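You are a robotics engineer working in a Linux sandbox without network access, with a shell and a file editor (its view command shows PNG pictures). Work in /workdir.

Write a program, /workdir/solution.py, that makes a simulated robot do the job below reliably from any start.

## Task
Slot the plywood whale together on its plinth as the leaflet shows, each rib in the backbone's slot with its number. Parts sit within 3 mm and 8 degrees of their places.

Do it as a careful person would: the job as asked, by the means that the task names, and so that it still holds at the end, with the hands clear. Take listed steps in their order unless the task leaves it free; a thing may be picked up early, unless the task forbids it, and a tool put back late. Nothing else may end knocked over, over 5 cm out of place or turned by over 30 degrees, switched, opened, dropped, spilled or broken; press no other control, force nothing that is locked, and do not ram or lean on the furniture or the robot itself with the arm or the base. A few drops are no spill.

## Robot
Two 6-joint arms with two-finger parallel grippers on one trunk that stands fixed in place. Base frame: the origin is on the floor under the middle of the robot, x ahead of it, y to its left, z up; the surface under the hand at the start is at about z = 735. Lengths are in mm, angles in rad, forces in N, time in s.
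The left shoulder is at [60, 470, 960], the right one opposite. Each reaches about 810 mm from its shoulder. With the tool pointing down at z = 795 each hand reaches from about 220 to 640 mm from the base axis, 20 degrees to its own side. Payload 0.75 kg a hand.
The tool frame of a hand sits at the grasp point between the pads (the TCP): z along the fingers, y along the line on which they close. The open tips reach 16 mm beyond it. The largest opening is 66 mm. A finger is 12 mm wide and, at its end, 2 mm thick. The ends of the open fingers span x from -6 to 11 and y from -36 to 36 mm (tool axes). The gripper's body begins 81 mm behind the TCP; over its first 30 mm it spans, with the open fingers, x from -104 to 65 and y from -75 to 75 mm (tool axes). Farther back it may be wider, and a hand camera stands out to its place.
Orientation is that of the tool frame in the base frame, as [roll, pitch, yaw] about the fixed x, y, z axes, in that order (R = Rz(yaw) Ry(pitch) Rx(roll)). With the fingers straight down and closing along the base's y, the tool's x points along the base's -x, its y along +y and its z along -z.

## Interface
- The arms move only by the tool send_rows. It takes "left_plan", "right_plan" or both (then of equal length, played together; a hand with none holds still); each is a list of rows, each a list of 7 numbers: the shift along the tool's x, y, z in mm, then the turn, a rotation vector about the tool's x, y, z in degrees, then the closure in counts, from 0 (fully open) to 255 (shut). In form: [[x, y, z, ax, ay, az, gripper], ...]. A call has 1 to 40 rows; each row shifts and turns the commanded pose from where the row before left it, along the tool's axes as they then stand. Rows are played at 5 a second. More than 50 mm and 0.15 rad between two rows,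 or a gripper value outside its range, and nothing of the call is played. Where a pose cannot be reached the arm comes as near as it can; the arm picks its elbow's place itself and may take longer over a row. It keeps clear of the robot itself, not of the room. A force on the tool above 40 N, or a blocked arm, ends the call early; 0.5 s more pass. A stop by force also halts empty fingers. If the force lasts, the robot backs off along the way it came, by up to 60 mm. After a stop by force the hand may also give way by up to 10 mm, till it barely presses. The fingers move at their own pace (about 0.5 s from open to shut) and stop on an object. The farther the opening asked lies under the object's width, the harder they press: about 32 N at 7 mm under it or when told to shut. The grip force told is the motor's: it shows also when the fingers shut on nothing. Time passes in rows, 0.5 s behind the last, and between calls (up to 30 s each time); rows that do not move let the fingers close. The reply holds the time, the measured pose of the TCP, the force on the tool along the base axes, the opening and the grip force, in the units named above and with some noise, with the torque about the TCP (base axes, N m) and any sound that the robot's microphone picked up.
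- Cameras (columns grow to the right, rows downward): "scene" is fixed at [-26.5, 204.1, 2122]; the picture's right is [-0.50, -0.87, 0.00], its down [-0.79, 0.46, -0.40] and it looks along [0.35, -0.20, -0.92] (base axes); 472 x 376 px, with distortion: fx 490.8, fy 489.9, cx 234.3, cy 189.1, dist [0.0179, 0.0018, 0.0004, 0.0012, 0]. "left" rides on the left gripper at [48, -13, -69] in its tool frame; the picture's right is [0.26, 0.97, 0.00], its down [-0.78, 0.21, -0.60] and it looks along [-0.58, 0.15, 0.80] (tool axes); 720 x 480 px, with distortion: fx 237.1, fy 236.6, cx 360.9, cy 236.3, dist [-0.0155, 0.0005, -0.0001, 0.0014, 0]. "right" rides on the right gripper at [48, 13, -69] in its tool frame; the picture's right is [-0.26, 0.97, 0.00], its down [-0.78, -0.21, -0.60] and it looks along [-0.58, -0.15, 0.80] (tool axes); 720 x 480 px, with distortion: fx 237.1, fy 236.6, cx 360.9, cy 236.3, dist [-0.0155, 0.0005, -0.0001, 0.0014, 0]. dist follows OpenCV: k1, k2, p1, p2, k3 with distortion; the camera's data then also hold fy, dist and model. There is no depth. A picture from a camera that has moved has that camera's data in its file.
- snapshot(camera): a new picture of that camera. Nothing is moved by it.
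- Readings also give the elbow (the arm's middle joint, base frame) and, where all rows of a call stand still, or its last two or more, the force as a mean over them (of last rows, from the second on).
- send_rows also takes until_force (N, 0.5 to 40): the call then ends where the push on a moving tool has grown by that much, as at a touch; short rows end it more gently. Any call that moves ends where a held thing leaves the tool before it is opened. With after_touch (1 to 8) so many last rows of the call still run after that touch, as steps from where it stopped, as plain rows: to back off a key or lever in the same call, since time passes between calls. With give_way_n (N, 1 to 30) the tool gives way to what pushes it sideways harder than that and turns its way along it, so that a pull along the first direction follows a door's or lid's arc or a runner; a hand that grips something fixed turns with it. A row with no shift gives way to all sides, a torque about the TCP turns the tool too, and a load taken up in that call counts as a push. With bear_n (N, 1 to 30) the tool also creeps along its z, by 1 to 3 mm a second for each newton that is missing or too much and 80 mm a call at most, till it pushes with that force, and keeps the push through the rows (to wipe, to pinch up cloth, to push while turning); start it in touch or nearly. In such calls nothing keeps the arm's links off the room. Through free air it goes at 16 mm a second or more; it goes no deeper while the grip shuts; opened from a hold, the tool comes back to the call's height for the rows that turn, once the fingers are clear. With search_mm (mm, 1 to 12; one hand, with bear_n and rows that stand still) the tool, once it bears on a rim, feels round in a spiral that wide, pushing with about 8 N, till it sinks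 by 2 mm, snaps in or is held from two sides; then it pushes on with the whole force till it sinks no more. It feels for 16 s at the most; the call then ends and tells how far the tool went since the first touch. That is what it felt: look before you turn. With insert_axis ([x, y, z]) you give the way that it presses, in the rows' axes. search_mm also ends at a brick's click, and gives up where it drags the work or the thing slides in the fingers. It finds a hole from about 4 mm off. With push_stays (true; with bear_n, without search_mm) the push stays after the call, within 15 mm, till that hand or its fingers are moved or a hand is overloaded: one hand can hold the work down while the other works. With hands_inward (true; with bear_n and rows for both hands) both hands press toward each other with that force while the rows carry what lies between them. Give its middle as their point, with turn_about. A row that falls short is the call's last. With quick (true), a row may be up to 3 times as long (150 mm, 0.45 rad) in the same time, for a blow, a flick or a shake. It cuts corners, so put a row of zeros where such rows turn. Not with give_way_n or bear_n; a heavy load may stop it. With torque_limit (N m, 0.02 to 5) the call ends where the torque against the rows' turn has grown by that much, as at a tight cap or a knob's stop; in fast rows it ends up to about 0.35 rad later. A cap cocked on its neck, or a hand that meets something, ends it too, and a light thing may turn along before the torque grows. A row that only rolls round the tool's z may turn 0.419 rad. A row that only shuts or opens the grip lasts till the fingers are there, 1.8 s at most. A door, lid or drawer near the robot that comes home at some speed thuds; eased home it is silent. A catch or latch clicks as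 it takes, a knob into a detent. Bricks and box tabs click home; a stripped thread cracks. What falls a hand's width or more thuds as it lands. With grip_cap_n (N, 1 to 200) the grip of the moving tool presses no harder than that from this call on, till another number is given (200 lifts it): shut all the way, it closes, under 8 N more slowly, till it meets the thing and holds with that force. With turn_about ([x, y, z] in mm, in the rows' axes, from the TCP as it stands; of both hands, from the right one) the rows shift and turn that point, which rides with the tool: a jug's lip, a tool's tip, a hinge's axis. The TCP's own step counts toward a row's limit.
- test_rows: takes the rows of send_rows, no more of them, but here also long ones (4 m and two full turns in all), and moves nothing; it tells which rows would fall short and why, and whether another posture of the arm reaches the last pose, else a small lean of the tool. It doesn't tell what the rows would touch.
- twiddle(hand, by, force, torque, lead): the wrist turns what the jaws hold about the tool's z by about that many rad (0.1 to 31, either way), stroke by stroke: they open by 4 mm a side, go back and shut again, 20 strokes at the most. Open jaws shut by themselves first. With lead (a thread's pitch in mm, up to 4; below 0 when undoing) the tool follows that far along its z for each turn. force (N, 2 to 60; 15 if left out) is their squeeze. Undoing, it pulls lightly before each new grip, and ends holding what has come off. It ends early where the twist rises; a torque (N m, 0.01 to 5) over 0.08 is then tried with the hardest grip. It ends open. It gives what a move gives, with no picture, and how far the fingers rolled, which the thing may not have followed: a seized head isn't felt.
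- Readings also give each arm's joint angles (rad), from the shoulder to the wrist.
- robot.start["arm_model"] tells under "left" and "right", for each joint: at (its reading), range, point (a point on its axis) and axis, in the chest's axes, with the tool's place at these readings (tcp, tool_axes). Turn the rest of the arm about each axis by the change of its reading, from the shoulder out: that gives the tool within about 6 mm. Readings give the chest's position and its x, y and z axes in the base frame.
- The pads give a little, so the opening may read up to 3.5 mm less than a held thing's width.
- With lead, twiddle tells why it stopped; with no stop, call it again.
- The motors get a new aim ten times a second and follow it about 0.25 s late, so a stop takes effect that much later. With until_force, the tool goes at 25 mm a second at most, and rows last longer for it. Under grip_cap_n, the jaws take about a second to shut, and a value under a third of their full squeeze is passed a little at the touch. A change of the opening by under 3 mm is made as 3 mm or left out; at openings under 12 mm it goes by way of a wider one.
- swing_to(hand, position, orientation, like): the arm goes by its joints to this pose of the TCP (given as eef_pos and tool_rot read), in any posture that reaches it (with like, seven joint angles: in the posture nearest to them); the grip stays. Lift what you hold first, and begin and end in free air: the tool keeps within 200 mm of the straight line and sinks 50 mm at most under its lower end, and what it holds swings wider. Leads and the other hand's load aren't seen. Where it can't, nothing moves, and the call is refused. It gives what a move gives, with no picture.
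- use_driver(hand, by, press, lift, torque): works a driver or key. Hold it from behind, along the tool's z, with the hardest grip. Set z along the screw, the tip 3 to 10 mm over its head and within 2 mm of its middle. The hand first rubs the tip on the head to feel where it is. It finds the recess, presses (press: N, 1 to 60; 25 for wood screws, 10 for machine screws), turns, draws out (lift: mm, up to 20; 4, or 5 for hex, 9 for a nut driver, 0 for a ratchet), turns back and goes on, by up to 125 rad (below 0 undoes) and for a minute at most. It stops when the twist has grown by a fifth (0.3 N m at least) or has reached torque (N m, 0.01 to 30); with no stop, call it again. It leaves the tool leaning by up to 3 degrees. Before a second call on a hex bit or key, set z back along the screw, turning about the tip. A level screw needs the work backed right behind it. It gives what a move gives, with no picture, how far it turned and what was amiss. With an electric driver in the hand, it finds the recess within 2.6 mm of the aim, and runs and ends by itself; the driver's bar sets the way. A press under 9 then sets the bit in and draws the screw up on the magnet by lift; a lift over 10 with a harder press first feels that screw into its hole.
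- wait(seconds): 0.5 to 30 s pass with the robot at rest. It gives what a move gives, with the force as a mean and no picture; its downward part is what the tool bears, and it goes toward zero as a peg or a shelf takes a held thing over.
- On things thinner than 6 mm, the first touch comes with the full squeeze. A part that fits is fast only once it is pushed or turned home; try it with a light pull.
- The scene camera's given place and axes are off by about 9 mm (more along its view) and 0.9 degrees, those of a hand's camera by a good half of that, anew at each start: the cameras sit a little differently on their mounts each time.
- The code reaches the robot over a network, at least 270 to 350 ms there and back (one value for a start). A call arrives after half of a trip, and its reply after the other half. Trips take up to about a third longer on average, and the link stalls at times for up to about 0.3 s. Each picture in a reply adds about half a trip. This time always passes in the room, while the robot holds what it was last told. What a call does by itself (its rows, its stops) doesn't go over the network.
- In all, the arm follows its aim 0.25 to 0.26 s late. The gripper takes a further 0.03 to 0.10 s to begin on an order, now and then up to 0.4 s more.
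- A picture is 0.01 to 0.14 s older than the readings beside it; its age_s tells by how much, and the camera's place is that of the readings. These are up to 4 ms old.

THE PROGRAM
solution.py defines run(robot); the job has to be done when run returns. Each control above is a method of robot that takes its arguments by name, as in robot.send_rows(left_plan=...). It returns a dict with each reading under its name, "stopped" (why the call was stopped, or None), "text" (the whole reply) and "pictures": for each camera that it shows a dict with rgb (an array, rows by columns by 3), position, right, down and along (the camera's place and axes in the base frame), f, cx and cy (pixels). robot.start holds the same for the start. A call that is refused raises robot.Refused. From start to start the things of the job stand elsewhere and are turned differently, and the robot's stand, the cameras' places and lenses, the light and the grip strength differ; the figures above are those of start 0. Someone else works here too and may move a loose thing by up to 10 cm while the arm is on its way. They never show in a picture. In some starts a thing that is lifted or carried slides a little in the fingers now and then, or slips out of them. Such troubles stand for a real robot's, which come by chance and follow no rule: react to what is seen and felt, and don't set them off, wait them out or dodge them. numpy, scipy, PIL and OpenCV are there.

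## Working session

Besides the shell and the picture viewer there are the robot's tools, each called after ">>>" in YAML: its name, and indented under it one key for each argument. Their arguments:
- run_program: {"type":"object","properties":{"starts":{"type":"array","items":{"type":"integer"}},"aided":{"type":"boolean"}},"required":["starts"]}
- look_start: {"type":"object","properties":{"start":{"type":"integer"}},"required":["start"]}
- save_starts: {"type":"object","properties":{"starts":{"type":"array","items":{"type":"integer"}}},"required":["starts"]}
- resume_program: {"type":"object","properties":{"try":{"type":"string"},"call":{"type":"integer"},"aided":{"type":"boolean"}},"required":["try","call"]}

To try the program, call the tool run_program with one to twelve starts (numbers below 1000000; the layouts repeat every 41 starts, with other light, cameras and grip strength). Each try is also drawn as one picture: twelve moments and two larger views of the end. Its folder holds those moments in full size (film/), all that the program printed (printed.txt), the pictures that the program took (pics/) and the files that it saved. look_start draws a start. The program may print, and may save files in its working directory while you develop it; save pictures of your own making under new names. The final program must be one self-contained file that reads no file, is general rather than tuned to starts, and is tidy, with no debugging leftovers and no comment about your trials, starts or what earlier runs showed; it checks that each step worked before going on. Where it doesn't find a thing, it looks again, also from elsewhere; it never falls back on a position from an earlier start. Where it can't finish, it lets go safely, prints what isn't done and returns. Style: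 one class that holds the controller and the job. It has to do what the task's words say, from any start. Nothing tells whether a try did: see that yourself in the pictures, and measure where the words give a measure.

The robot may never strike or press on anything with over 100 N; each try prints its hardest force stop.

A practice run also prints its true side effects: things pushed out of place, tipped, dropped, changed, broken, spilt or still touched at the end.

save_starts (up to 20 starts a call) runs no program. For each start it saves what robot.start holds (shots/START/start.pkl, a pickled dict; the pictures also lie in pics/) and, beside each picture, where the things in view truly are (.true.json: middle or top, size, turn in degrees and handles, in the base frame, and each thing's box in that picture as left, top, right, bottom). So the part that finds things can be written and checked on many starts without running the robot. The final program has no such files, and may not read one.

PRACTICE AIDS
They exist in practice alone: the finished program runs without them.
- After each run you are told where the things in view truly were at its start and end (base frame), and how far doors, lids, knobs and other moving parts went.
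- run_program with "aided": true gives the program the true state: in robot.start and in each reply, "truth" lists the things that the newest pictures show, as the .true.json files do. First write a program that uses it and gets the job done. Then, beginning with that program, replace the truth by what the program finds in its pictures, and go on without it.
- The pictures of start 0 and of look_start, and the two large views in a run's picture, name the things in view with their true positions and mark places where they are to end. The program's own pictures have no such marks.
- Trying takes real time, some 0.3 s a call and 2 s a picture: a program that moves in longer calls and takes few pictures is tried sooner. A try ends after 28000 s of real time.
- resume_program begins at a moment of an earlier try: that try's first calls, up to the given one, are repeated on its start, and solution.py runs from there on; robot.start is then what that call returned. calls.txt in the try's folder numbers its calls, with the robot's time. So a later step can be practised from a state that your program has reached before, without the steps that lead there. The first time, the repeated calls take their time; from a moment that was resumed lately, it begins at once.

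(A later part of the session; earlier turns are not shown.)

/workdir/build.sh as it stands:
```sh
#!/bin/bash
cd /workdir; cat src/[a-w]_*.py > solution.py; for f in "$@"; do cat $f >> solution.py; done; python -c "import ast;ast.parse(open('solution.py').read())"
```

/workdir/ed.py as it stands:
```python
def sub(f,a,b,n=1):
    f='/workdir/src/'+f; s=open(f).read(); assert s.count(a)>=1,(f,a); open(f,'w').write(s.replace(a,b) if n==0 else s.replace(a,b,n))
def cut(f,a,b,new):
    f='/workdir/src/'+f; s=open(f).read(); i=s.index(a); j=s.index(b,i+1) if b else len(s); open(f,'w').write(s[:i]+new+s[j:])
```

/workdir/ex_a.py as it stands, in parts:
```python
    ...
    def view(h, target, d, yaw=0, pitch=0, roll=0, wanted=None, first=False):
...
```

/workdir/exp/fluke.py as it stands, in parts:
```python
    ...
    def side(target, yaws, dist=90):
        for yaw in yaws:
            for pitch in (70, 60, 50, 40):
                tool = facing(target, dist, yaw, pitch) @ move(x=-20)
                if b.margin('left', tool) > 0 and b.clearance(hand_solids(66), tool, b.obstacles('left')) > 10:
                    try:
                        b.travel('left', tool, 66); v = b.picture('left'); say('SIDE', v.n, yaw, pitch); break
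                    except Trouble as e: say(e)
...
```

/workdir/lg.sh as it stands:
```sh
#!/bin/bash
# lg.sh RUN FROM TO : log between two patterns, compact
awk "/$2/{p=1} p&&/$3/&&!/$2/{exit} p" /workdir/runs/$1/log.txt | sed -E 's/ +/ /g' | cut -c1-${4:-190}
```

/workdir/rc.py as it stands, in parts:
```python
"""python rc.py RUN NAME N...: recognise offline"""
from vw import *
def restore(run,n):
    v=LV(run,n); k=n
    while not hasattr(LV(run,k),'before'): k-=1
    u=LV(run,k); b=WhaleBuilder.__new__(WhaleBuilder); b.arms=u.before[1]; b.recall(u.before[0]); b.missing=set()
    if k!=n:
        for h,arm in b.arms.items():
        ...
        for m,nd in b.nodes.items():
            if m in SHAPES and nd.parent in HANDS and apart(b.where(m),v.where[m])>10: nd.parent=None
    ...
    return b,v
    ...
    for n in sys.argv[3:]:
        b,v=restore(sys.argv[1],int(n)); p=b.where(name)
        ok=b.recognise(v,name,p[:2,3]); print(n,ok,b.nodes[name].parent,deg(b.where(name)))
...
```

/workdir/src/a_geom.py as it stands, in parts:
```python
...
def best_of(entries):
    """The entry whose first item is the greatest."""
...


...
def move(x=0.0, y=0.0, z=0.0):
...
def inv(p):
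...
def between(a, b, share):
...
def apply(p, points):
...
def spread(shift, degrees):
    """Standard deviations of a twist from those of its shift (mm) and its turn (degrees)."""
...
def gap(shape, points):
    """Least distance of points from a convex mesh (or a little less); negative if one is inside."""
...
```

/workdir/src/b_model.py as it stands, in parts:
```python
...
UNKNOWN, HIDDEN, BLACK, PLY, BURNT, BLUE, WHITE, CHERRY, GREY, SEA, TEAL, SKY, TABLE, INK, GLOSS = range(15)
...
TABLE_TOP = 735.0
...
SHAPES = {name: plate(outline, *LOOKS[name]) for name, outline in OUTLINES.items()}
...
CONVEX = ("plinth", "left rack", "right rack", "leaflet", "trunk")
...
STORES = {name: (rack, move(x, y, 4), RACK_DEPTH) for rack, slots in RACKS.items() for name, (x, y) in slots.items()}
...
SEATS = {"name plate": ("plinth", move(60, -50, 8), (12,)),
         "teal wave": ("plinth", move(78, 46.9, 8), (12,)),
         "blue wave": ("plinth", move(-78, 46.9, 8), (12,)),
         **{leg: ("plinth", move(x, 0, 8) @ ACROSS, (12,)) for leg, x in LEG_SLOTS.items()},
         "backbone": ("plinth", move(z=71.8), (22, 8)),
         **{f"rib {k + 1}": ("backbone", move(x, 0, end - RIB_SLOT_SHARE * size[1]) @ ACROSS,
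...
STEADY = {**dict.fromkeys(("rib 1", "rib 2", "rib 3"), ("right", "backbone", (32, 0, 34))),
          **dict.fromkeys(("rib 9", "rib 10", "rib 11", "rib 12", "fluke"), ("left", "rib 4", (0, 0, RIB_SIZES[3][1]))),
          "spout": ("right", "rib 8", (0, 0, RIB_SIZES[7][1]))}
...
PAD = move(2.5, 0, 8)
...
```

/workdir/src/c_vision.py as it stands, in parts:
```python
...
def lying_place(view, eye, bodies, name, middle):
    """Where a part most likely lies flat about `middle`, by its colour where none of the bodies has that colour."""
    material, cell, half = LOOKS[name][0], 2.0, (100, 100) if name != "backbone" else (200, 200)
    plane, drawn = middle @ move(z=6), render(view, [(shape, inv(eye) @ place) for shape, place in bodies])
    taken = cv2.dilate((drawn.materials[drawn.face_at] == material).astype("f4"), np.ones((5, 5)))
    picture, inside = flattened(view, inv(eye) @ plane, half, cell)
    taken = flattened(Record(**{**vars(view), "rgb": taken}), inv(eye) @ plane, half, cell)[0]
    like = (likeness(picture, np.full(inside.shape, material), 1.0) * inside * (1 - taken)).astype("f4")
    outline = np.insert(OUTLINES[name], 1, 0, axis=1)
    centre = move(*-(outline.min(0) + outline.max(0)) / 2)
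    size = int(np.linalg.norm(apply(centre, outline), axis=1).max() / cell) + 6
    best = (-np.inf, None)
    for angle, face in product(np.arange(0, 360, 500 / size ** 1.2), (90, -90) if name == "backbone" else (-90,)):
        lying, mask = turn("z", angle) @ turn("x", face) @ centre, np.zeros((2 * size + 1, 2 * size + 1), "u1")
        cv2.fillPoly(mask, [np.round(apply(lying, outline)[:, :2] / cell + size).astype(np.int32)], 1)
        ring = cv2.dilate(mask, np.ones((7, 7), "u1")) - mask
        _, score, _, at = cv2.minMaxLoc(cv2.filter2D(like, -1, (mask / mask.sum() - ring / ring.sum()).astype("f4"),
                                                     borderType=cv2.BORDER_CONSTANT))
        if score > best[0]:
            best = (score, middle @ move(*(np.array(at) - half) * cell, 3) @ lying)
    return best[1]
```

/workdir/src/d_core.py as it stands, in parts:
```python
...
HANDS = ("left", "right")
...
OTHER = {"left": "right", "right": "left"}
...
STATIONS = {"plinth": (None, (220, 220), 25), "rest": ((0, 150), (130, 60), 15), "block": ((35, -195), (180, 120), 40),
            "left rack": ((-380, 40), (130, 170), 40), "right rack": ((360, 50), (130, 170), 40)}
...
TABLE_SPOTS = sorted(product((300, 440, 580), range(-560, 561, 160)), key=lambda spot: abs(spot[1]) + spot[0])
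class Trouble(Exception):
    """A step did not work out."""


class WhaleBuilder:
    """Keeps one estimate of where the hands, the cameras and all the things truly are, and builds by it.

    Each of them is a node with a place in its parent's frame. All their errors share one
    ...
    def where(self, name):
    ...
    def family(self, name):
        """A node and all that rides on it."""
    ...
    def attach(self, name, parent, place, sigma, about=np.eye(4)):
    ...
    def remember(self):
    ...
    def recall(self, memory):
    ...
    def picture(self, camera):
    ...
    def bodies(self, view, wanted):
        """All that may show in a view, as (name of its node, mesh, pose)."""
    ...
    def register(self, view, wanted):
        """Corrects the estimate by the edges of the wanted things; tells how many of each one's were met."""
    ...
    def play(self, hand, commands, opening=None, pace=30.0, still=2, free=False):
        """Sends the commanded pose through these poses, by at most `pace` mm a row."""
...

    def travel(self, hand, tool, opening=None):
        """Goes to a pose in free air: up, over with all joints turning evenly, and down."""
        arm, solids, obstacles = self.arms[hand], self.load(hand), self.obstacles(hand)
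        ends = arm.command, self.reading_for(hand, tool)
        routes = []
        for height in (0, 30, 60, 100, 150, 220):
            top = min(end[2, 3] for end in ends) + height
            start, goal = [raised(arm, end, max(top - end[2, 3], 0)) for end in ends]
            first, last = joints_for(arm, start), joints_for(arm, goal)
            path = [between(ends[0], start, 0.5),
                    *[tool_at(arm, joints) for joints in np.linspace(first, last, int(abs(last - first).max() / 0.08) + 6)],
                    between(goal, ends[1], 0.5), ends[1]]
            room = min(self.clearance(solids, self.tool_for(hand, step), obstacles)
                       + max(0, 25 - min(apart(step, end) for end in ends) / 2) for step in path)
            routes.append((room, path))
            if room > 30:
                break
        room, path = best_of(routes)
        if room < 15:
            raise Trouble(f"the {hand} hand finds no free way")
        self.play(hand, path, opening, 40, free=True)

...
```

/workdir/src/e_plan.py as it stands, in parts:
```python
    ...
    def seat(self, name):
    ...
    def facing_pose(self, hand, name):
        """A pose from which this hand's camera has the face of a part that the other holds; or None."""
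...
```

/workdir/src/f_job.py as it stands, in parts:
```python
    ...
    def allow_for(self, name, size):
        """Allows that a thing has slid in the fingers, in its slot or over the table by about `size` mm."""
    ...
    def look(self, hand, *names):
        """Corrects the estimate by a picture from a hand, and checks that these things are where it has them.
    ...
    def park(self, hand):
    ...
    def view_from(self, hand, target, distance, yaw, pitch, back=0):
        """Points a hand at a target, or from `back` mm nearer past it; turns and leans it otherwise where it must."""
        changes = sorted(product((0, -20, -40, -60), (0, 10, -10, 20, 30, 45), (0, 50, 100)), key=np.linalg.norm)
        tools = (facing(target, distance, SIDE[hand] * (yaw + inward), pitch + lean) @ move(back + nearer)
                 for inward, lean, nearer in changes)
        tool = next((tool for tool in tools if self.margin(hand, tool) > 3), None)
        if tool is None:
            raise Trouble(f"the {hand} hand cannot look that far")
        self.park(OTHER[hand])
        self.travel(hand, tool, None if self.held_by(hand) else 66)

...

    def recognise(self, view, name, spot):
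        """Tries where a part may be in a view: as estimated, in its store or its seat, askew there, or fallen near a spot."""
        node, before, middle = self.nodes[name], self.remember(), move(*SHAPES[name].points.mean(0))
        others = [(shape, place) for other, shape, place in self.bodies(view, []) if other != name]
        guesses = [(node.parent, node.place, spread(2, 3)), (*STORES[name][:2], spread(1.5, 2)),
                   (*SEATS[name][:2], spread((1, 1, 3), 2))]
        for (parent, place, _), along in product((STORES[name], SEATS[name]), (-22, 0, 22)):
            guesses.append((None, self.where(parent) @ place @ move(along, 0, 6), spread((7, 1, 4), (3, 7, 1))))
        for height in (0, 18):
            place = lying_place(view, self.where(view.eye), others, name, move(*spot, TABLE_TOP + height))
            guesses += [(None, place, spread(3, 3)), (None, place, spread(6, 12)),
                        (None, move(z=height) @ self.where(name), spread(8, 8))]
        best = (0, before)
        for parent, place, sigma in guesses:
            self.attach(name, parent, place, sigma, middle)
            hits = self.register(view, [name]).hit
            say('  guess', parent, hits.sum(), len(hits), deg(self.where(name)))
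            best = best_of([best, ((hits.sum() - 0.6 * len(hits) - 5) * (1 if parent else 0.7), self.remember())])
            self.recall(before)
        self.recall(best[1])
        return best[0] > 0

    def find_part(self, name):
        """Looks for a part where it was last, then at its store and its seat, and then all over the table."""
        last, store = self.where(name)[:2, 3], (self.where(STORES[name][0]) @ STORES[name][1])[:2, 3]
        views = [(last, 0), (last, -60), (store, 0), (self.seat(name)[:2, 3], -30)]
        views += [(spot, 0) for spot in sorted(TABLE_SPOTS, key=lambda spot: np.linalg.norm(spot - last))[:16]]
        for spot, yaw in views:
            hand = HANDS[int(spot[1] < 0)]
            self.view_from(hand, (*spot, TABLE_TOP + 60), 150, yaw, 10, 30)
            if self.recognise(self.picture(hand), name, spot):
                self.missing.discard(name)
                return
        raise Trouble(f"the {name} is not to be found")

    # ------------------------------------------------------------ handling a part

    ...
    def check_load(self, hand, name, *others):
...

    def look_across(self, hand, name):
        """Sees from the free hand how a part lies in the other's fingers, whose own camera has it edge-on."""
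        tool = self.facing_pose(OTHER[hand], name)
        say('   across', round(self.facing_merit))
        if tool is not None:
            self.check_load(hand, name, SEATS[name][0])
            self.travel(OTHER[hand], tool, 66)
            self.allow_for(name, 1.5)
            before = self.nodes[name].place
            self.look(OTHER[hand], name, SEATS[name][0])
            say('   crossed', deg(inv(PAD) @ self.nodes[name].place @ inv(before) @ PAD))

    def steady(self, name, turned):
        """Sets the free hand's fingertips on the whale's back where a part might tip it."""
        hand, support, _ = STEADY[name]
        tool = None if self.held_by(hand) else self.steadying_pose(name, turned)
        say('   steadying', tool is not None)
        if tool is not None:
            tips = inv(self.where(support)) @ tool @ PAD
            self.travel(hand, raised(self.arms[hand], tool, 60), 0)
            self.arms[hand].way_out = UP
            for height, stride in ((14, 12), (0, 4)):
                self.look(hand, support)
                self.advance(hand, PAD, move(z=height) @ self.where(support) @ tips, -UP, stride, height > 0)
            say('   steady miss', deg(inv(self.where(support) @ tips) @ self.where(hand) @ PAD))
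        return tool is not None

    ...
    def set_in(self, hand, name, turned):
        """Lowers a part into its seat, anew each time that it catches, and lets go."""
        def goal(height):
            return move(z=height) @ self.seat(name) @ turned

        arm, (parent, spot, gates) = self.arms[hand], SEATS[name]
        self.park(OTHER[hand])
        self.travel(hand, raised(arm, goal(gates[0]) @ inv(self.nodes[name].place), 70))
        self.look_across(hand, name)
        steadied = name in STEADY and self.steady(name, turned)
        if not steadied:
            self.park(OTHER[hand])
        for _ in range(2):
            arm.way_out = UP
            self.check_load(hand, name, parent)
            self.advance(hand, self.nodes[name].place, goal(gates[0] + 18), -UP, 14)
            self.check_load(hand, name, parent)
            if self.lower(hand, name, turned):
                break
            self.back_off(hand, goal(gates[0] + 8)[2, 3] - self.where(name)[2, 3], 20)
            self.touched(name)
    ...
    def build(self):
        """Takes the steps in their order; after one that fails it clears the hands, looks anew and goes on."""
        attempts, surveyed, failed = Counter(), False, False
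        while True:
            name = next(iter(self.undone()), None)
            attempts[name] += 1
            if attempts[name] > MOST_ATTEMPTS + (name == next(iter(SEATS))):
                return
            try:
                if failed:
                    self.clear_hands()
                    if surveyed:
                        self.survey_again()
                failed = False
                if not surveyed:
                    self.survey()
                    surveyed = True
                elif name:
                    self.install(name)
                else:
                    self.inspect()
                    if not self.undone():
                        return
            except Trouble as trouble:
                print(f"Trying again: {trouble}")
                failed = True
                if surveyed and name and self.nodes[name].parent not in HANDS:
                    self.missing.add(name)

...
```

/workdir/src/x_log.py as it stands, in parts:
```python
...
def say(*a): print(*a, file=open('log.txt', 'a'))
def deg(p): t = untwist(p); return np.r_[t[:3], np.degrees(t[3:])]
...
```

```bash
cd /workdir && export OMP_NUM_THREADS=1 && python - <<'E'
from ed import *
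sub('c_vision.py','''    taken = cv2.dilate((drawn.materials[drawn.face_at] == material).astype("f4"), np.ones((5, 5)))''','''    taken = cv2.dilate(np.isin(drawn.materials[drawn.face_at], (material, HIDDEN)).astype("f4"), np.ones((5, 5)))''')
sub('c_vision.py','np.full(inside.shape, material), 1.0)','np.full(inside.shape, material), 4.0)')
sub('c_vision.py','"""Where a part most likely lies flat about `middle`, by its colour where none of the bodies has that colour."""','"""Where a part most likely lies flat about `middle`, by its well-lit colour where no body has or hides that."""')
sub('f_job.py','''        node, before, middle = self.nodes[name], self.remember(), move(*SHAPES[name].points.mean(0))
        others = [(shape, place) for other, shape, place in self.bodies(view, []) if other != name]
''','''        self.register(view, [other for station in STATIONS for other in self.family(station) if other not in self.missing])
        node, before, middle = self.nodes[name], self.remember(), move(*SHAPES[name].points.mean(0))
        others = [(shape, place) for other, shape, place in self.bodies(view, []) if other != name]
        others.append((SHAPES["leaflet"], self.where("leaflet")))
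''')
cut('f_job.py','    def find_part','    # ------------------------------------------------------------ handling','''    def glimpse(self, name, spot, yaw):
        """Looks down on a spot of the table, if a hand can; tells whether a part shows there."""
        hand = HANDS[int(spot[1] < 0)]
        try:
            self.view_from(hand, (*spot, TABLE_TOP + 60), 150, yaw, 10, 30)
        except OutOfReach:
            return False
        return self.recognise(self.picture(hand), name, spot)

    def find_part(self, name):
        """Looks for a part where it was last, at its store and its seat, and then all over the table.

        It counts as found when it shows again from another side.
        """
        last, store = self.where(name)[:2, 3], (self.where(STORES[name][0]) @ STORES[name][1])[:2, 3]
        views = [(last, 0), (last, -60), (store, 0), (self.seat(name)[:2, 3], -30)]
        views += [(spot, 0) for spot in sorted(TABLE_SPOTS, key=lambda spot: np.linalg.norm(spot - last))[:16]]
        for spot, yaw in views:
            if self.glimpse(name, spot, yaw):
                spot = self.where(name)[:2, 3]
                if any(self.glimpse(name, spot, other) for other in (-45, 15, -80) if abs(other - yaw) > 20):
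                    self.missing.discard(name)
                    return
        raise Trouble(f"the {name} is not to be found")

''')
sub('f_job.py','raise Trouble(f"the {hand} hand cannot look that far")','raise OutOfReach(f"the {hand} hand cannot look that far")')
sub('d_core.py','''    """A step did not work out."""
''','''    """A step did not work out."""


class OutOfReach(Trouble):
    """A hand cannot get to where it would look from."""
''')
sub('../rc.py','p=b.where(name)','p=b.where(name); b.missing.add(name)')
E
for a in "035_start55 rib_9 242" "035_start55 rib_9 243" "035_start50 spout 349" "035_start59 name_plate 27" "035_start56 rib_5 175" "035_start56 rib_5 176" "035_start56 rib_5 246" "035_start47 name_plate 91" "035_start47 name_plate 27" "035_start47 name_plate 28"; do set -- $a; echo $a; python rc.py $1 "${2/_/ }" $3 | sed -E 's/ +/ /g' | awk '/guess/{if($3>0.5*$4&&$4>8)print; next}{print}'; done
```

```text
035_start55 rib_9 242
 guess None 28 32 [503.41 -28.74 738.23 -46.33 96.3 -95.69]
 guess None 27 32 [503.35 -28.57 738.23 -44.96 96.52 -96.28]
 guess None 40 43 [493.93 -32.97 753.9 -52.71 97.29 -95.24]
 guess None 34 37 [494.71 -32.54 751.94 -54.23 96.7 -94.91]
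242 True None [493.93 -32.97 753.9 -52.71 97.29 -95.24]
035_start55 rib_9 243
 guess None 39 44 [503.41 -28.65 738.43 -46.4 96.67 -95.52]
 guess None 40 42 [503.28 -28.83 738.75 -45.39 96.79 -96.19]
 guess None 43 52 [495.37 -37.93 753.81 -50.65 96.3 -98.19]
 guess None 48 49 [498.73 -35.02 747.95 -48.97 96.28 -98.15]
243 True None [498.73 -35.02 747.95 -48.97 96.28 -98.15]
035_start50 spout 349
 guess None 51 51 [ 409.75 332.44 738.81 -15.17 -119.63 120.1 ]
 guess None 53 53 [ 409.4 332.69 740.13 -16.15 -121.55 119.76]
 guess None 43 54 [ 406.73 336.06 754.8 -13.32 -119.12 117.58]
 guess None 52 55 [ 407.75 333.78 747.48 -14.14 -126.13 115.09]
349 True None [ 409.4 332.69 740.13 -16.15 -121.55 119.76]
035_start59 name_plate 27
27 False None [ 395.18 -284.73 735.62 1.43 0.06 -101.35]
035_start56 rib_5 175
175 False None [502.86 268.13 737.57 3.92 6.93 -31.07]
035_start56 rib_5 176
176 False None [502.86 268.13 737.57 3.92 6.93 -31.07]
035_start56 rib_5 246
 guess None 15 18 [465.44 119.69 791.61 -1.89 4.93 -9.9 ]
246 False None [261.5 560.26 851.6 3.08 -27.59 1.36]
035_start47 name_plate 91
 guess None 25 41 [262.62 -27.19 739.06 -70.1 -69.19 71.16]
 guess None 33 46 [270.66 -47.02 757.27 -66.84 -66.9 71.05]
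 guess None 32 58 [270.72 -46.12 755.64 -65.47 -61.23 78.98]
91 True None [270.66 -47.02 757.27 -66.84 -66.9 71.05]
035_start47 name_plate 27
 guess right rack 46 76 [ 295.87 -362.99 739.03 0.47 -0.5 -89.74]
 guess None 45 80 [ 295.92 -341.54 744.53 0.36 -0.02 -89.65]
 guess None 49 77 [ 296.46 -366.38 745.41 3.56 1.44 -89.64]
 guess None 41 76 [ 296.52 -381.31 743.52 3.78 1.8 -89.68]
27 False None [ 393.47 -180. 735.03 0.21 -0.26 -91.77]
035_start47 name_plate 28
28 False None [ 393.47 -180. 735.03 0.21 -0.26 -91.77]
```

```bash
cd /workdir && export OMP_NUM_THREADS=1 && grep -n "^CONVEX" src/b_model.py && python - <<'E'
from ed import *
cut('f_job.py','    def recognise(','    def glimpse','''    def guesses(self, view, name, spot):
        """Where a part may be, as (trust, parent, place, spread): as estimated, in its store or its seat,
        askew there, or fallen near a spot, on the table or on something flat."""
        node, centre = self.nodes[name], SHAPES[name].points.mean(0)
        others = [(shape, place) for other, shape, place in self.bodies(view, []) if other != name]
        others.append((SHAPES["leaflet"], self.where("leaflet")))
        guesses = [(1, *STORES[name][:2], spread(1.5, 2)), (1, *SEATS[name][:2], spread((1, 1, 3), 2)),
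                   (0.7, node.parent, node.place, spread(2, 3))]
        for (parent, place, _), along in product((STORES[name], SEATS[name]), (-22, 0, 22)):
            guesses.append((0.6, None, self.where(parent) @ place @ move(along, 0, 6), spread((7, 1, 4), (3, 7, 1))))
        for height in (0, 18):
            place = lying_place(view, self.where(view.eye), others, name, move(*spot, TABLE_TOP + height))
            if height == 0 or self.over_slab(apply(place, centre)):
                guesses += [(0.9, None, place, spread((3, 1, 3), (1.5, 3, 1.5))), (0.5, None, place, spread(6, 12))]
            guesses.append((0.5, None, move(z=height) @ self.where(name), spread(8, 8)))
        return guesses

    def over_slab(self, point):
        return any(gap(SHAPES[name], apply(inv(self.where(name)), point[None])) < 10 for name in STATIONS if name in CONVEX)

    def recognise(self, view, name, spot):
        """Takes the guess that fits a view best, if any does well; the things that are in place fix the view first."""
        self.register(view, [other for station in STATIONS for other in self.family(station) if other not in self.missing])
        before = self.remember()
        best = (0, before)
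        for trust, parent, place, sigma in self.guesses(view, name, spot):
            self.attach(name, parent, place, sigma, move(*SHAPES[name].points.mean(0)))
            hits = self.register(view, [name]).hit
            say('  guess', parent, hits.sum(), len(hits), deg(self.where(name)))
            best = best_of([best, (trust * (hits.sum() - 0.6 * len(hits) - 5), self.remember())])
            self.recall(before)
        self.recall(best[1])
        return best[0] > 0

''')
E
for a in "035_start55 rib_9 242" "035_start55 rib_9 243" "035_start50 spout 349" "035_start59 name_plate 28" "035_start59 name_plate 29" "035_start47 name_plate 91" "034_start87 teal_wave 44"; do set -- $a; echo $a; python rc.py $1 "${2/_/ }" $3 | sed -E 's/ +/ /g' | awk '/guess/{if($3>0.5*$4&&$4>8)print; next}{print}'; done; grep -v "^[lr] t\|guess" runs/035_start59/log.txt | awk '/DROPPED/{p=1} p' | grep -v "reg.*moved" | sed -E 's/ +/ /g' | cut -c1-160 | head -40
```

```text
113:CONVEX = ("plinth", "left rack", "right rack", "leaflet", "trunk")
035_start55 rib_9 242
 guess None 27 30 [503.42 -28.64 738.05 -46.41 96.27 -96.12]
 guess None 27 32 [503.35 -28.57 738.23 -44.96 96.52 -96.28]
242 True None [503.42 -28.64 738.05 -46.41 96.27 -96.12]
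035_start55 rib_9 243
 guess None 37 43 [503.47 -28.56 738.17 -46.48 96.48 -95.9 ]
 guess None 40 42 [503.28 -28.83 738.75 -45.39 96.79 -96.19]
243 True None [503.47 -28.56 738.17 -46.48 96.48 -95.9 ]
035_start50 spout 349
 guess None 51 52 [ 409.87 332.32 738.18 -15.09 -119.65 119.97]
 guess None 53 53 [ 409.4 332.69 740.13 -16.15 -121.55 119.76]
349 True None [ 409.87 332.32 738.18 -15.09 -119.65 119.97]
035_start59 name_plate 28
 guess right rack 55 60 [ 354.21 -343.45 738.96 0.37 -0.54 -105.88]
 guess None 51 73 [ 361.19 -321.94 744.62 0.79 -1.18 -105.62]
 guess None 57 65 [ 354.91 -344.16 744.31 0.93 -0.88 -105.68]
 guess None 52 52 [ 348.46 -367.21 744.25 0.93 -0.93 -105.71]
28 True right rack [ 354.21 -343.45 738.96 0.37 -0.54 -105.88]
035_start59 name_plate 29
 guess right rack 63 79 [ 356.53 -343.04 738.84 0.39 -0.44 -105.6 ]
 guess None 61 91 [ 349.54 -366.92 743.72 0.52 -0.31 -105.57]
 guess None 48 76 [ 363.28 -321.4 743.45 2.36 0.04 -105.38]
 guess None 61 83 [ 357.33 -342.85 742.6 1.98 -0.08 -105.46]
 guess None 63 99 [ 350.86 -366.14 742.64 0.56 -1.12 -105.53]
 guess None 51 77 [ 348.23 -368.83 740.5 -0.41 1.24 -105.63]
 guess None 42 67 [ 346.89 -369.87 752.65 -4.62 -1.86 -106.17]
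29 True right rack [ 356.53 -343.04 738.84 0.39 -0.44 -105.6 ]
035_start47 name_plate 91
 guess None 25 39 [262.36 -26.45 738.22 -69.45 -69.41 69.95]
91 False None [ 393.47 -180. 735.03 0.21 -0.26 -91.77]
034_start87 teal_wave 44
 guess right rack 15 56 [ 489.8 -359.96 739.17 -0.45 -0.23 -84.75]
 guess None 56 61 [ 492. -382.51 746.54 -6.67 -6.48 -84.15]
44 True None [ 492. -382.51 746.54 -6.67 -6.48 -84.15]
!! DROPPED ['name plate'] [ 394.29 -287.11 858.33] None
!! TROUBLE in travel Trouble dropped on purpose
 > clear_hands
 > survey_again
 > travel right
found again plinth 0.83 [ 3.69 -3.69 0. 0. 0. -1.5 ]
found again rest 0.8 [-3.66 0. 0. 0. 0. 0. ]
found again block 0.89 [0. 0. 0. 0. 0. 0.]
found again left rack 0.78 [ 0. 3.52 0. 0. 0. -0. ]
found again right rack 0.74 [ 8.46 -4.23 0. 0. 0. 0. ]
 > install name plate
 > find_part name plate
 > travel right 66
 > travel right 66
===== name plate [('right', array([ 0., 0., 25., 180., 0., 0.]), 6.0)]
 > pick right name plate
 > travel right 24.0
 > grip right name plate
 shares nameplate:0.64/95
 > advance right 15
 shares nameplate:0.57/84
 > advance right 7
 shares nameplate:0.55/104
 > advance right 4
 shares nameplate:0.05/105
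!! TROUBLE in grip Trouble the name plate is not where it was
 > clear_hands
 > back_off right 30 50
 > advance right 6
 > survey_again
 > travel right
found again plinth 0.85 [ 3.69 -3.69 0. 0. 0. 0. ]
found again rest 0.8 [-3.66 0. 0. 0. 0. -0. ]
found again block 0.88 [-3.79 0.1 0. 0. 0. -1.5 ]
found again left rack 0.79 [0. 3.52 0. 0. 0. 0. ]
found again right rack 0.74 [ 4.23 -4.23 0. 0. 0. 0. ]
 > install name plate
 > find_part name plate
 > travel right 66
 > travel right 66
```

```bash
cd /workdir && export OMP_NUM_THREADS=1 && ./lg.sh 035_start47 "===== backbone" "XXXX" 150 | awk '/> set_in/{p=1} p' | cut -c1-140 | head -32
```

```text
 > set_in left backbone
 > travel left
l t 1264.2 at [431.2 84.4 927.5] lag [-2 22 -5 6 1 -1] sag [1 7 0 5 1 0] F [5.9, -9.0, -2.3] op 40.5 
 across 28
 reg 148 left camera plinth:54/54 bluewave:59/59 frontleg:63/72 tealwave:26/31 hindleg:7/11 backbone:528/533 moved [ 0.26 2.28 0.1 0.23 -0.0
 shares
 in hand [-0.51 -0.06 -1.03 -0.14 0.53 -0.05]
 > travel right 66
r t 1273.8 at [241.9 46.6 994.7] lag [ 4 3 -3 7 0 1] sag [ 1 14 4 6 -2 -1] F [-0.3, -0.2, 2.9] op 66.0 
 reg 149 right camera backbone:262/270 plinth:30/30 bluewave:25/27 frontleg:20/20 tealwave:27/31 hindleg:42/46 moved [ 0.55 -1.51 -1.1 -0.67
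 shares
 crossed [ 0.47 -0.02 -0.71 -0.11 0.52 -0.11]
 > travel right
!! TROUBLE in travel Trouble the right hand finds no free way
 > clear_hands
 > survey_again
 > travel left
l t 1281.5 at [300.2 558.1 995.4] lag [ -9 9 8 22 -6 -15] sag [-10 -4 12 20 -3 -15] F [5.7, 2.8, 0.0] op 40.5 
 > travel right
r t 1289.4 at [ 301. -559.6 998.9] lag [ 1 9 -5 -5 4 -1] sag [ 4 -2 3 -5 1 2] F [6.2, -1.9, 2.4] op 66.0 
found again plinth 0.86 [-2.79 0. -0. 0. 0. 0. ]
found again block 0.93 [-0. 0. 0. 0. 0. -0.]
found again left rack 0.58 [-5.9 0. -0. 0. 0. 0. ]
found again right rack 0.75 [ 5.96 -2.9 0. 0. 0. 1.5 ]
 > install backbone
===== backbone [('left', array([ -76.07, -3.86, 30.8 , -105.7 , 106.14, 35.31]), 41.7)]
 > set_in left backbone
 > travel left
l t 1299.9 at [431.4 82.9 942.4] lag [ 2 -9 -1 5 0 -2] sag [ 2 4 7 6 -3 -2] F [-0.1, -1.8, 2.5] op 40.5 
 across 27
 reg 151 left camera plinth:53/53 bluewave:56/57 frontleg:40/48 tealwave:10/11 backbone:525/542 moved [ 0.13 0.26 0.11 0.05 -0.04 0.08]
 shares
```

```bash
cd /workdir && export OMP_NUM_THREADS=1 && python - <<'E'
from ed import *
sub('d_core.py','''    def travel(self, hand, tool, opening=None):
        """Goes to a pose in free air: up, over with all joints turning evenly, and down."""
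''','''    def route(self, hand, tool):
        """A way to a pose through free air: up, over with all joints turning evenly, and down; or None."""
''')
sub('d_core.py','''            path = [between(ends[0], start, 0.5),''','''            path = [ends[0], between(ends[0], start, 0.5),''')
sub('d_core.py','''        if room < 15:
            raise Trouble(f"the {hand} hand finds no free way")
''','''        return path if room >= 15 else None

    def travel(self, hand, tool, opening=None):
        path = self.route(hand, tool)
        if path is None:
            raise Trouble(f"the {hand} hand finds no free way")
''')
cut('f_job.py','    def look_across(','    def steady(','''    def look_across(self, hand, name):
        """Sees from the free hand how a part lies in the other's fingers, whose own camera has it edge-on."""
        other = OTHER[hand]
        tool = self.facing_pose(other, name)
        path = None if tool is None else self.route(other, tool)
        say('   across', round(self.facing_merit), path is not None)
        if path:
            self.check_load(hand, name, SEATS[name][0])
            self.play(other, path, 66, 40, free=True)
            self.allow_for(name, 1.5)
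            before = self.nodes[name].place
            self.look(other, name, SEATS[name][0])
            say('   crossed', deg(inv(PAD) @ self.nodes[name].place @ inv(before) @ PAD))
            self.play(other, path[::-1], None, 40, free=True)

''')
sub('f_job.py','''        self.look_across(hand, name)
        steadied = name in STEADY and self.steady(name, turned)
        if not steadied:
            self.park(OTHER[hand])
''','''        if arm.grasp.width < 7 and name not in ("backbone", "fluke"):
            self.look_across(hand, name)
        steadied = name in STEADY and self.steady(name, turned)
''')
sub('f_job.py','except Trouble as trouble:\n                print(f"Trying again','except (Trouble, ValueError, cv2.error) as trouble:\n                print(f"Trying again')
E
grep -n "def between" -A3 src/a_geom.py
```

```text
67:def between(a, b, share):
68-    return pose(a[:3, 3] + share * (b[:3, 3] - a[:3, 3]), a[:3, :3] @ rot(share * rotvec(inv(a) @ b)))
69-
70-
```

```bash
cd /workdir && export OMP_NUM_THREADS=1 && python - <<'E'
from ed import *
sub('f_job.py','if arm.grasp.width < 7 and name not in ("backbone", "fluke"):','if name not in ("backbone", "fluke"):')
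E
./build.sh src/x_log.py && (python fake.py 6 > /tmp/f6.txt 2>&1 & python fake.py 12 > /tmp/f12.txt 2>&1; wait; for s in 6 12; do head -c 600 /tmp/f$s.txt; grep -h "across" /tmp/fk$s/log.txt | awk '{printf "%s%s ", $2, substr($3,1,1)}'; echo; grep '!!' /tmp/fk$s/log.txt; done); cp -r src old/src_036
```

```text
/tmp/fk6 970 415 lat rms [0.51 0.49] z mean/sd 0.24 0.92 rot rms [0.26 0.31 0.13] max [0.75 1.05 0.54]
The whale is built.
calls 1208 looks [305]
28T 28T 27T 30T 30T 30T 30T 30T 30T 30T 30T 29T 29T 30T 30T 30T 29T 30T 
/tmp/fk12 1075 422 lat rms [0.54 0.5 ] z mean/sd 0.19 1.07 rot rms [0.25 0.34 0.15] max [0.86 1.31 0.42]
The whale is built.
calls 1329 looks [328]
30T 30T 23T 30T 30T 30T 30T 30T 30T 30T 30T 30T 30T 29T 29T 28T 29T 27T 
```

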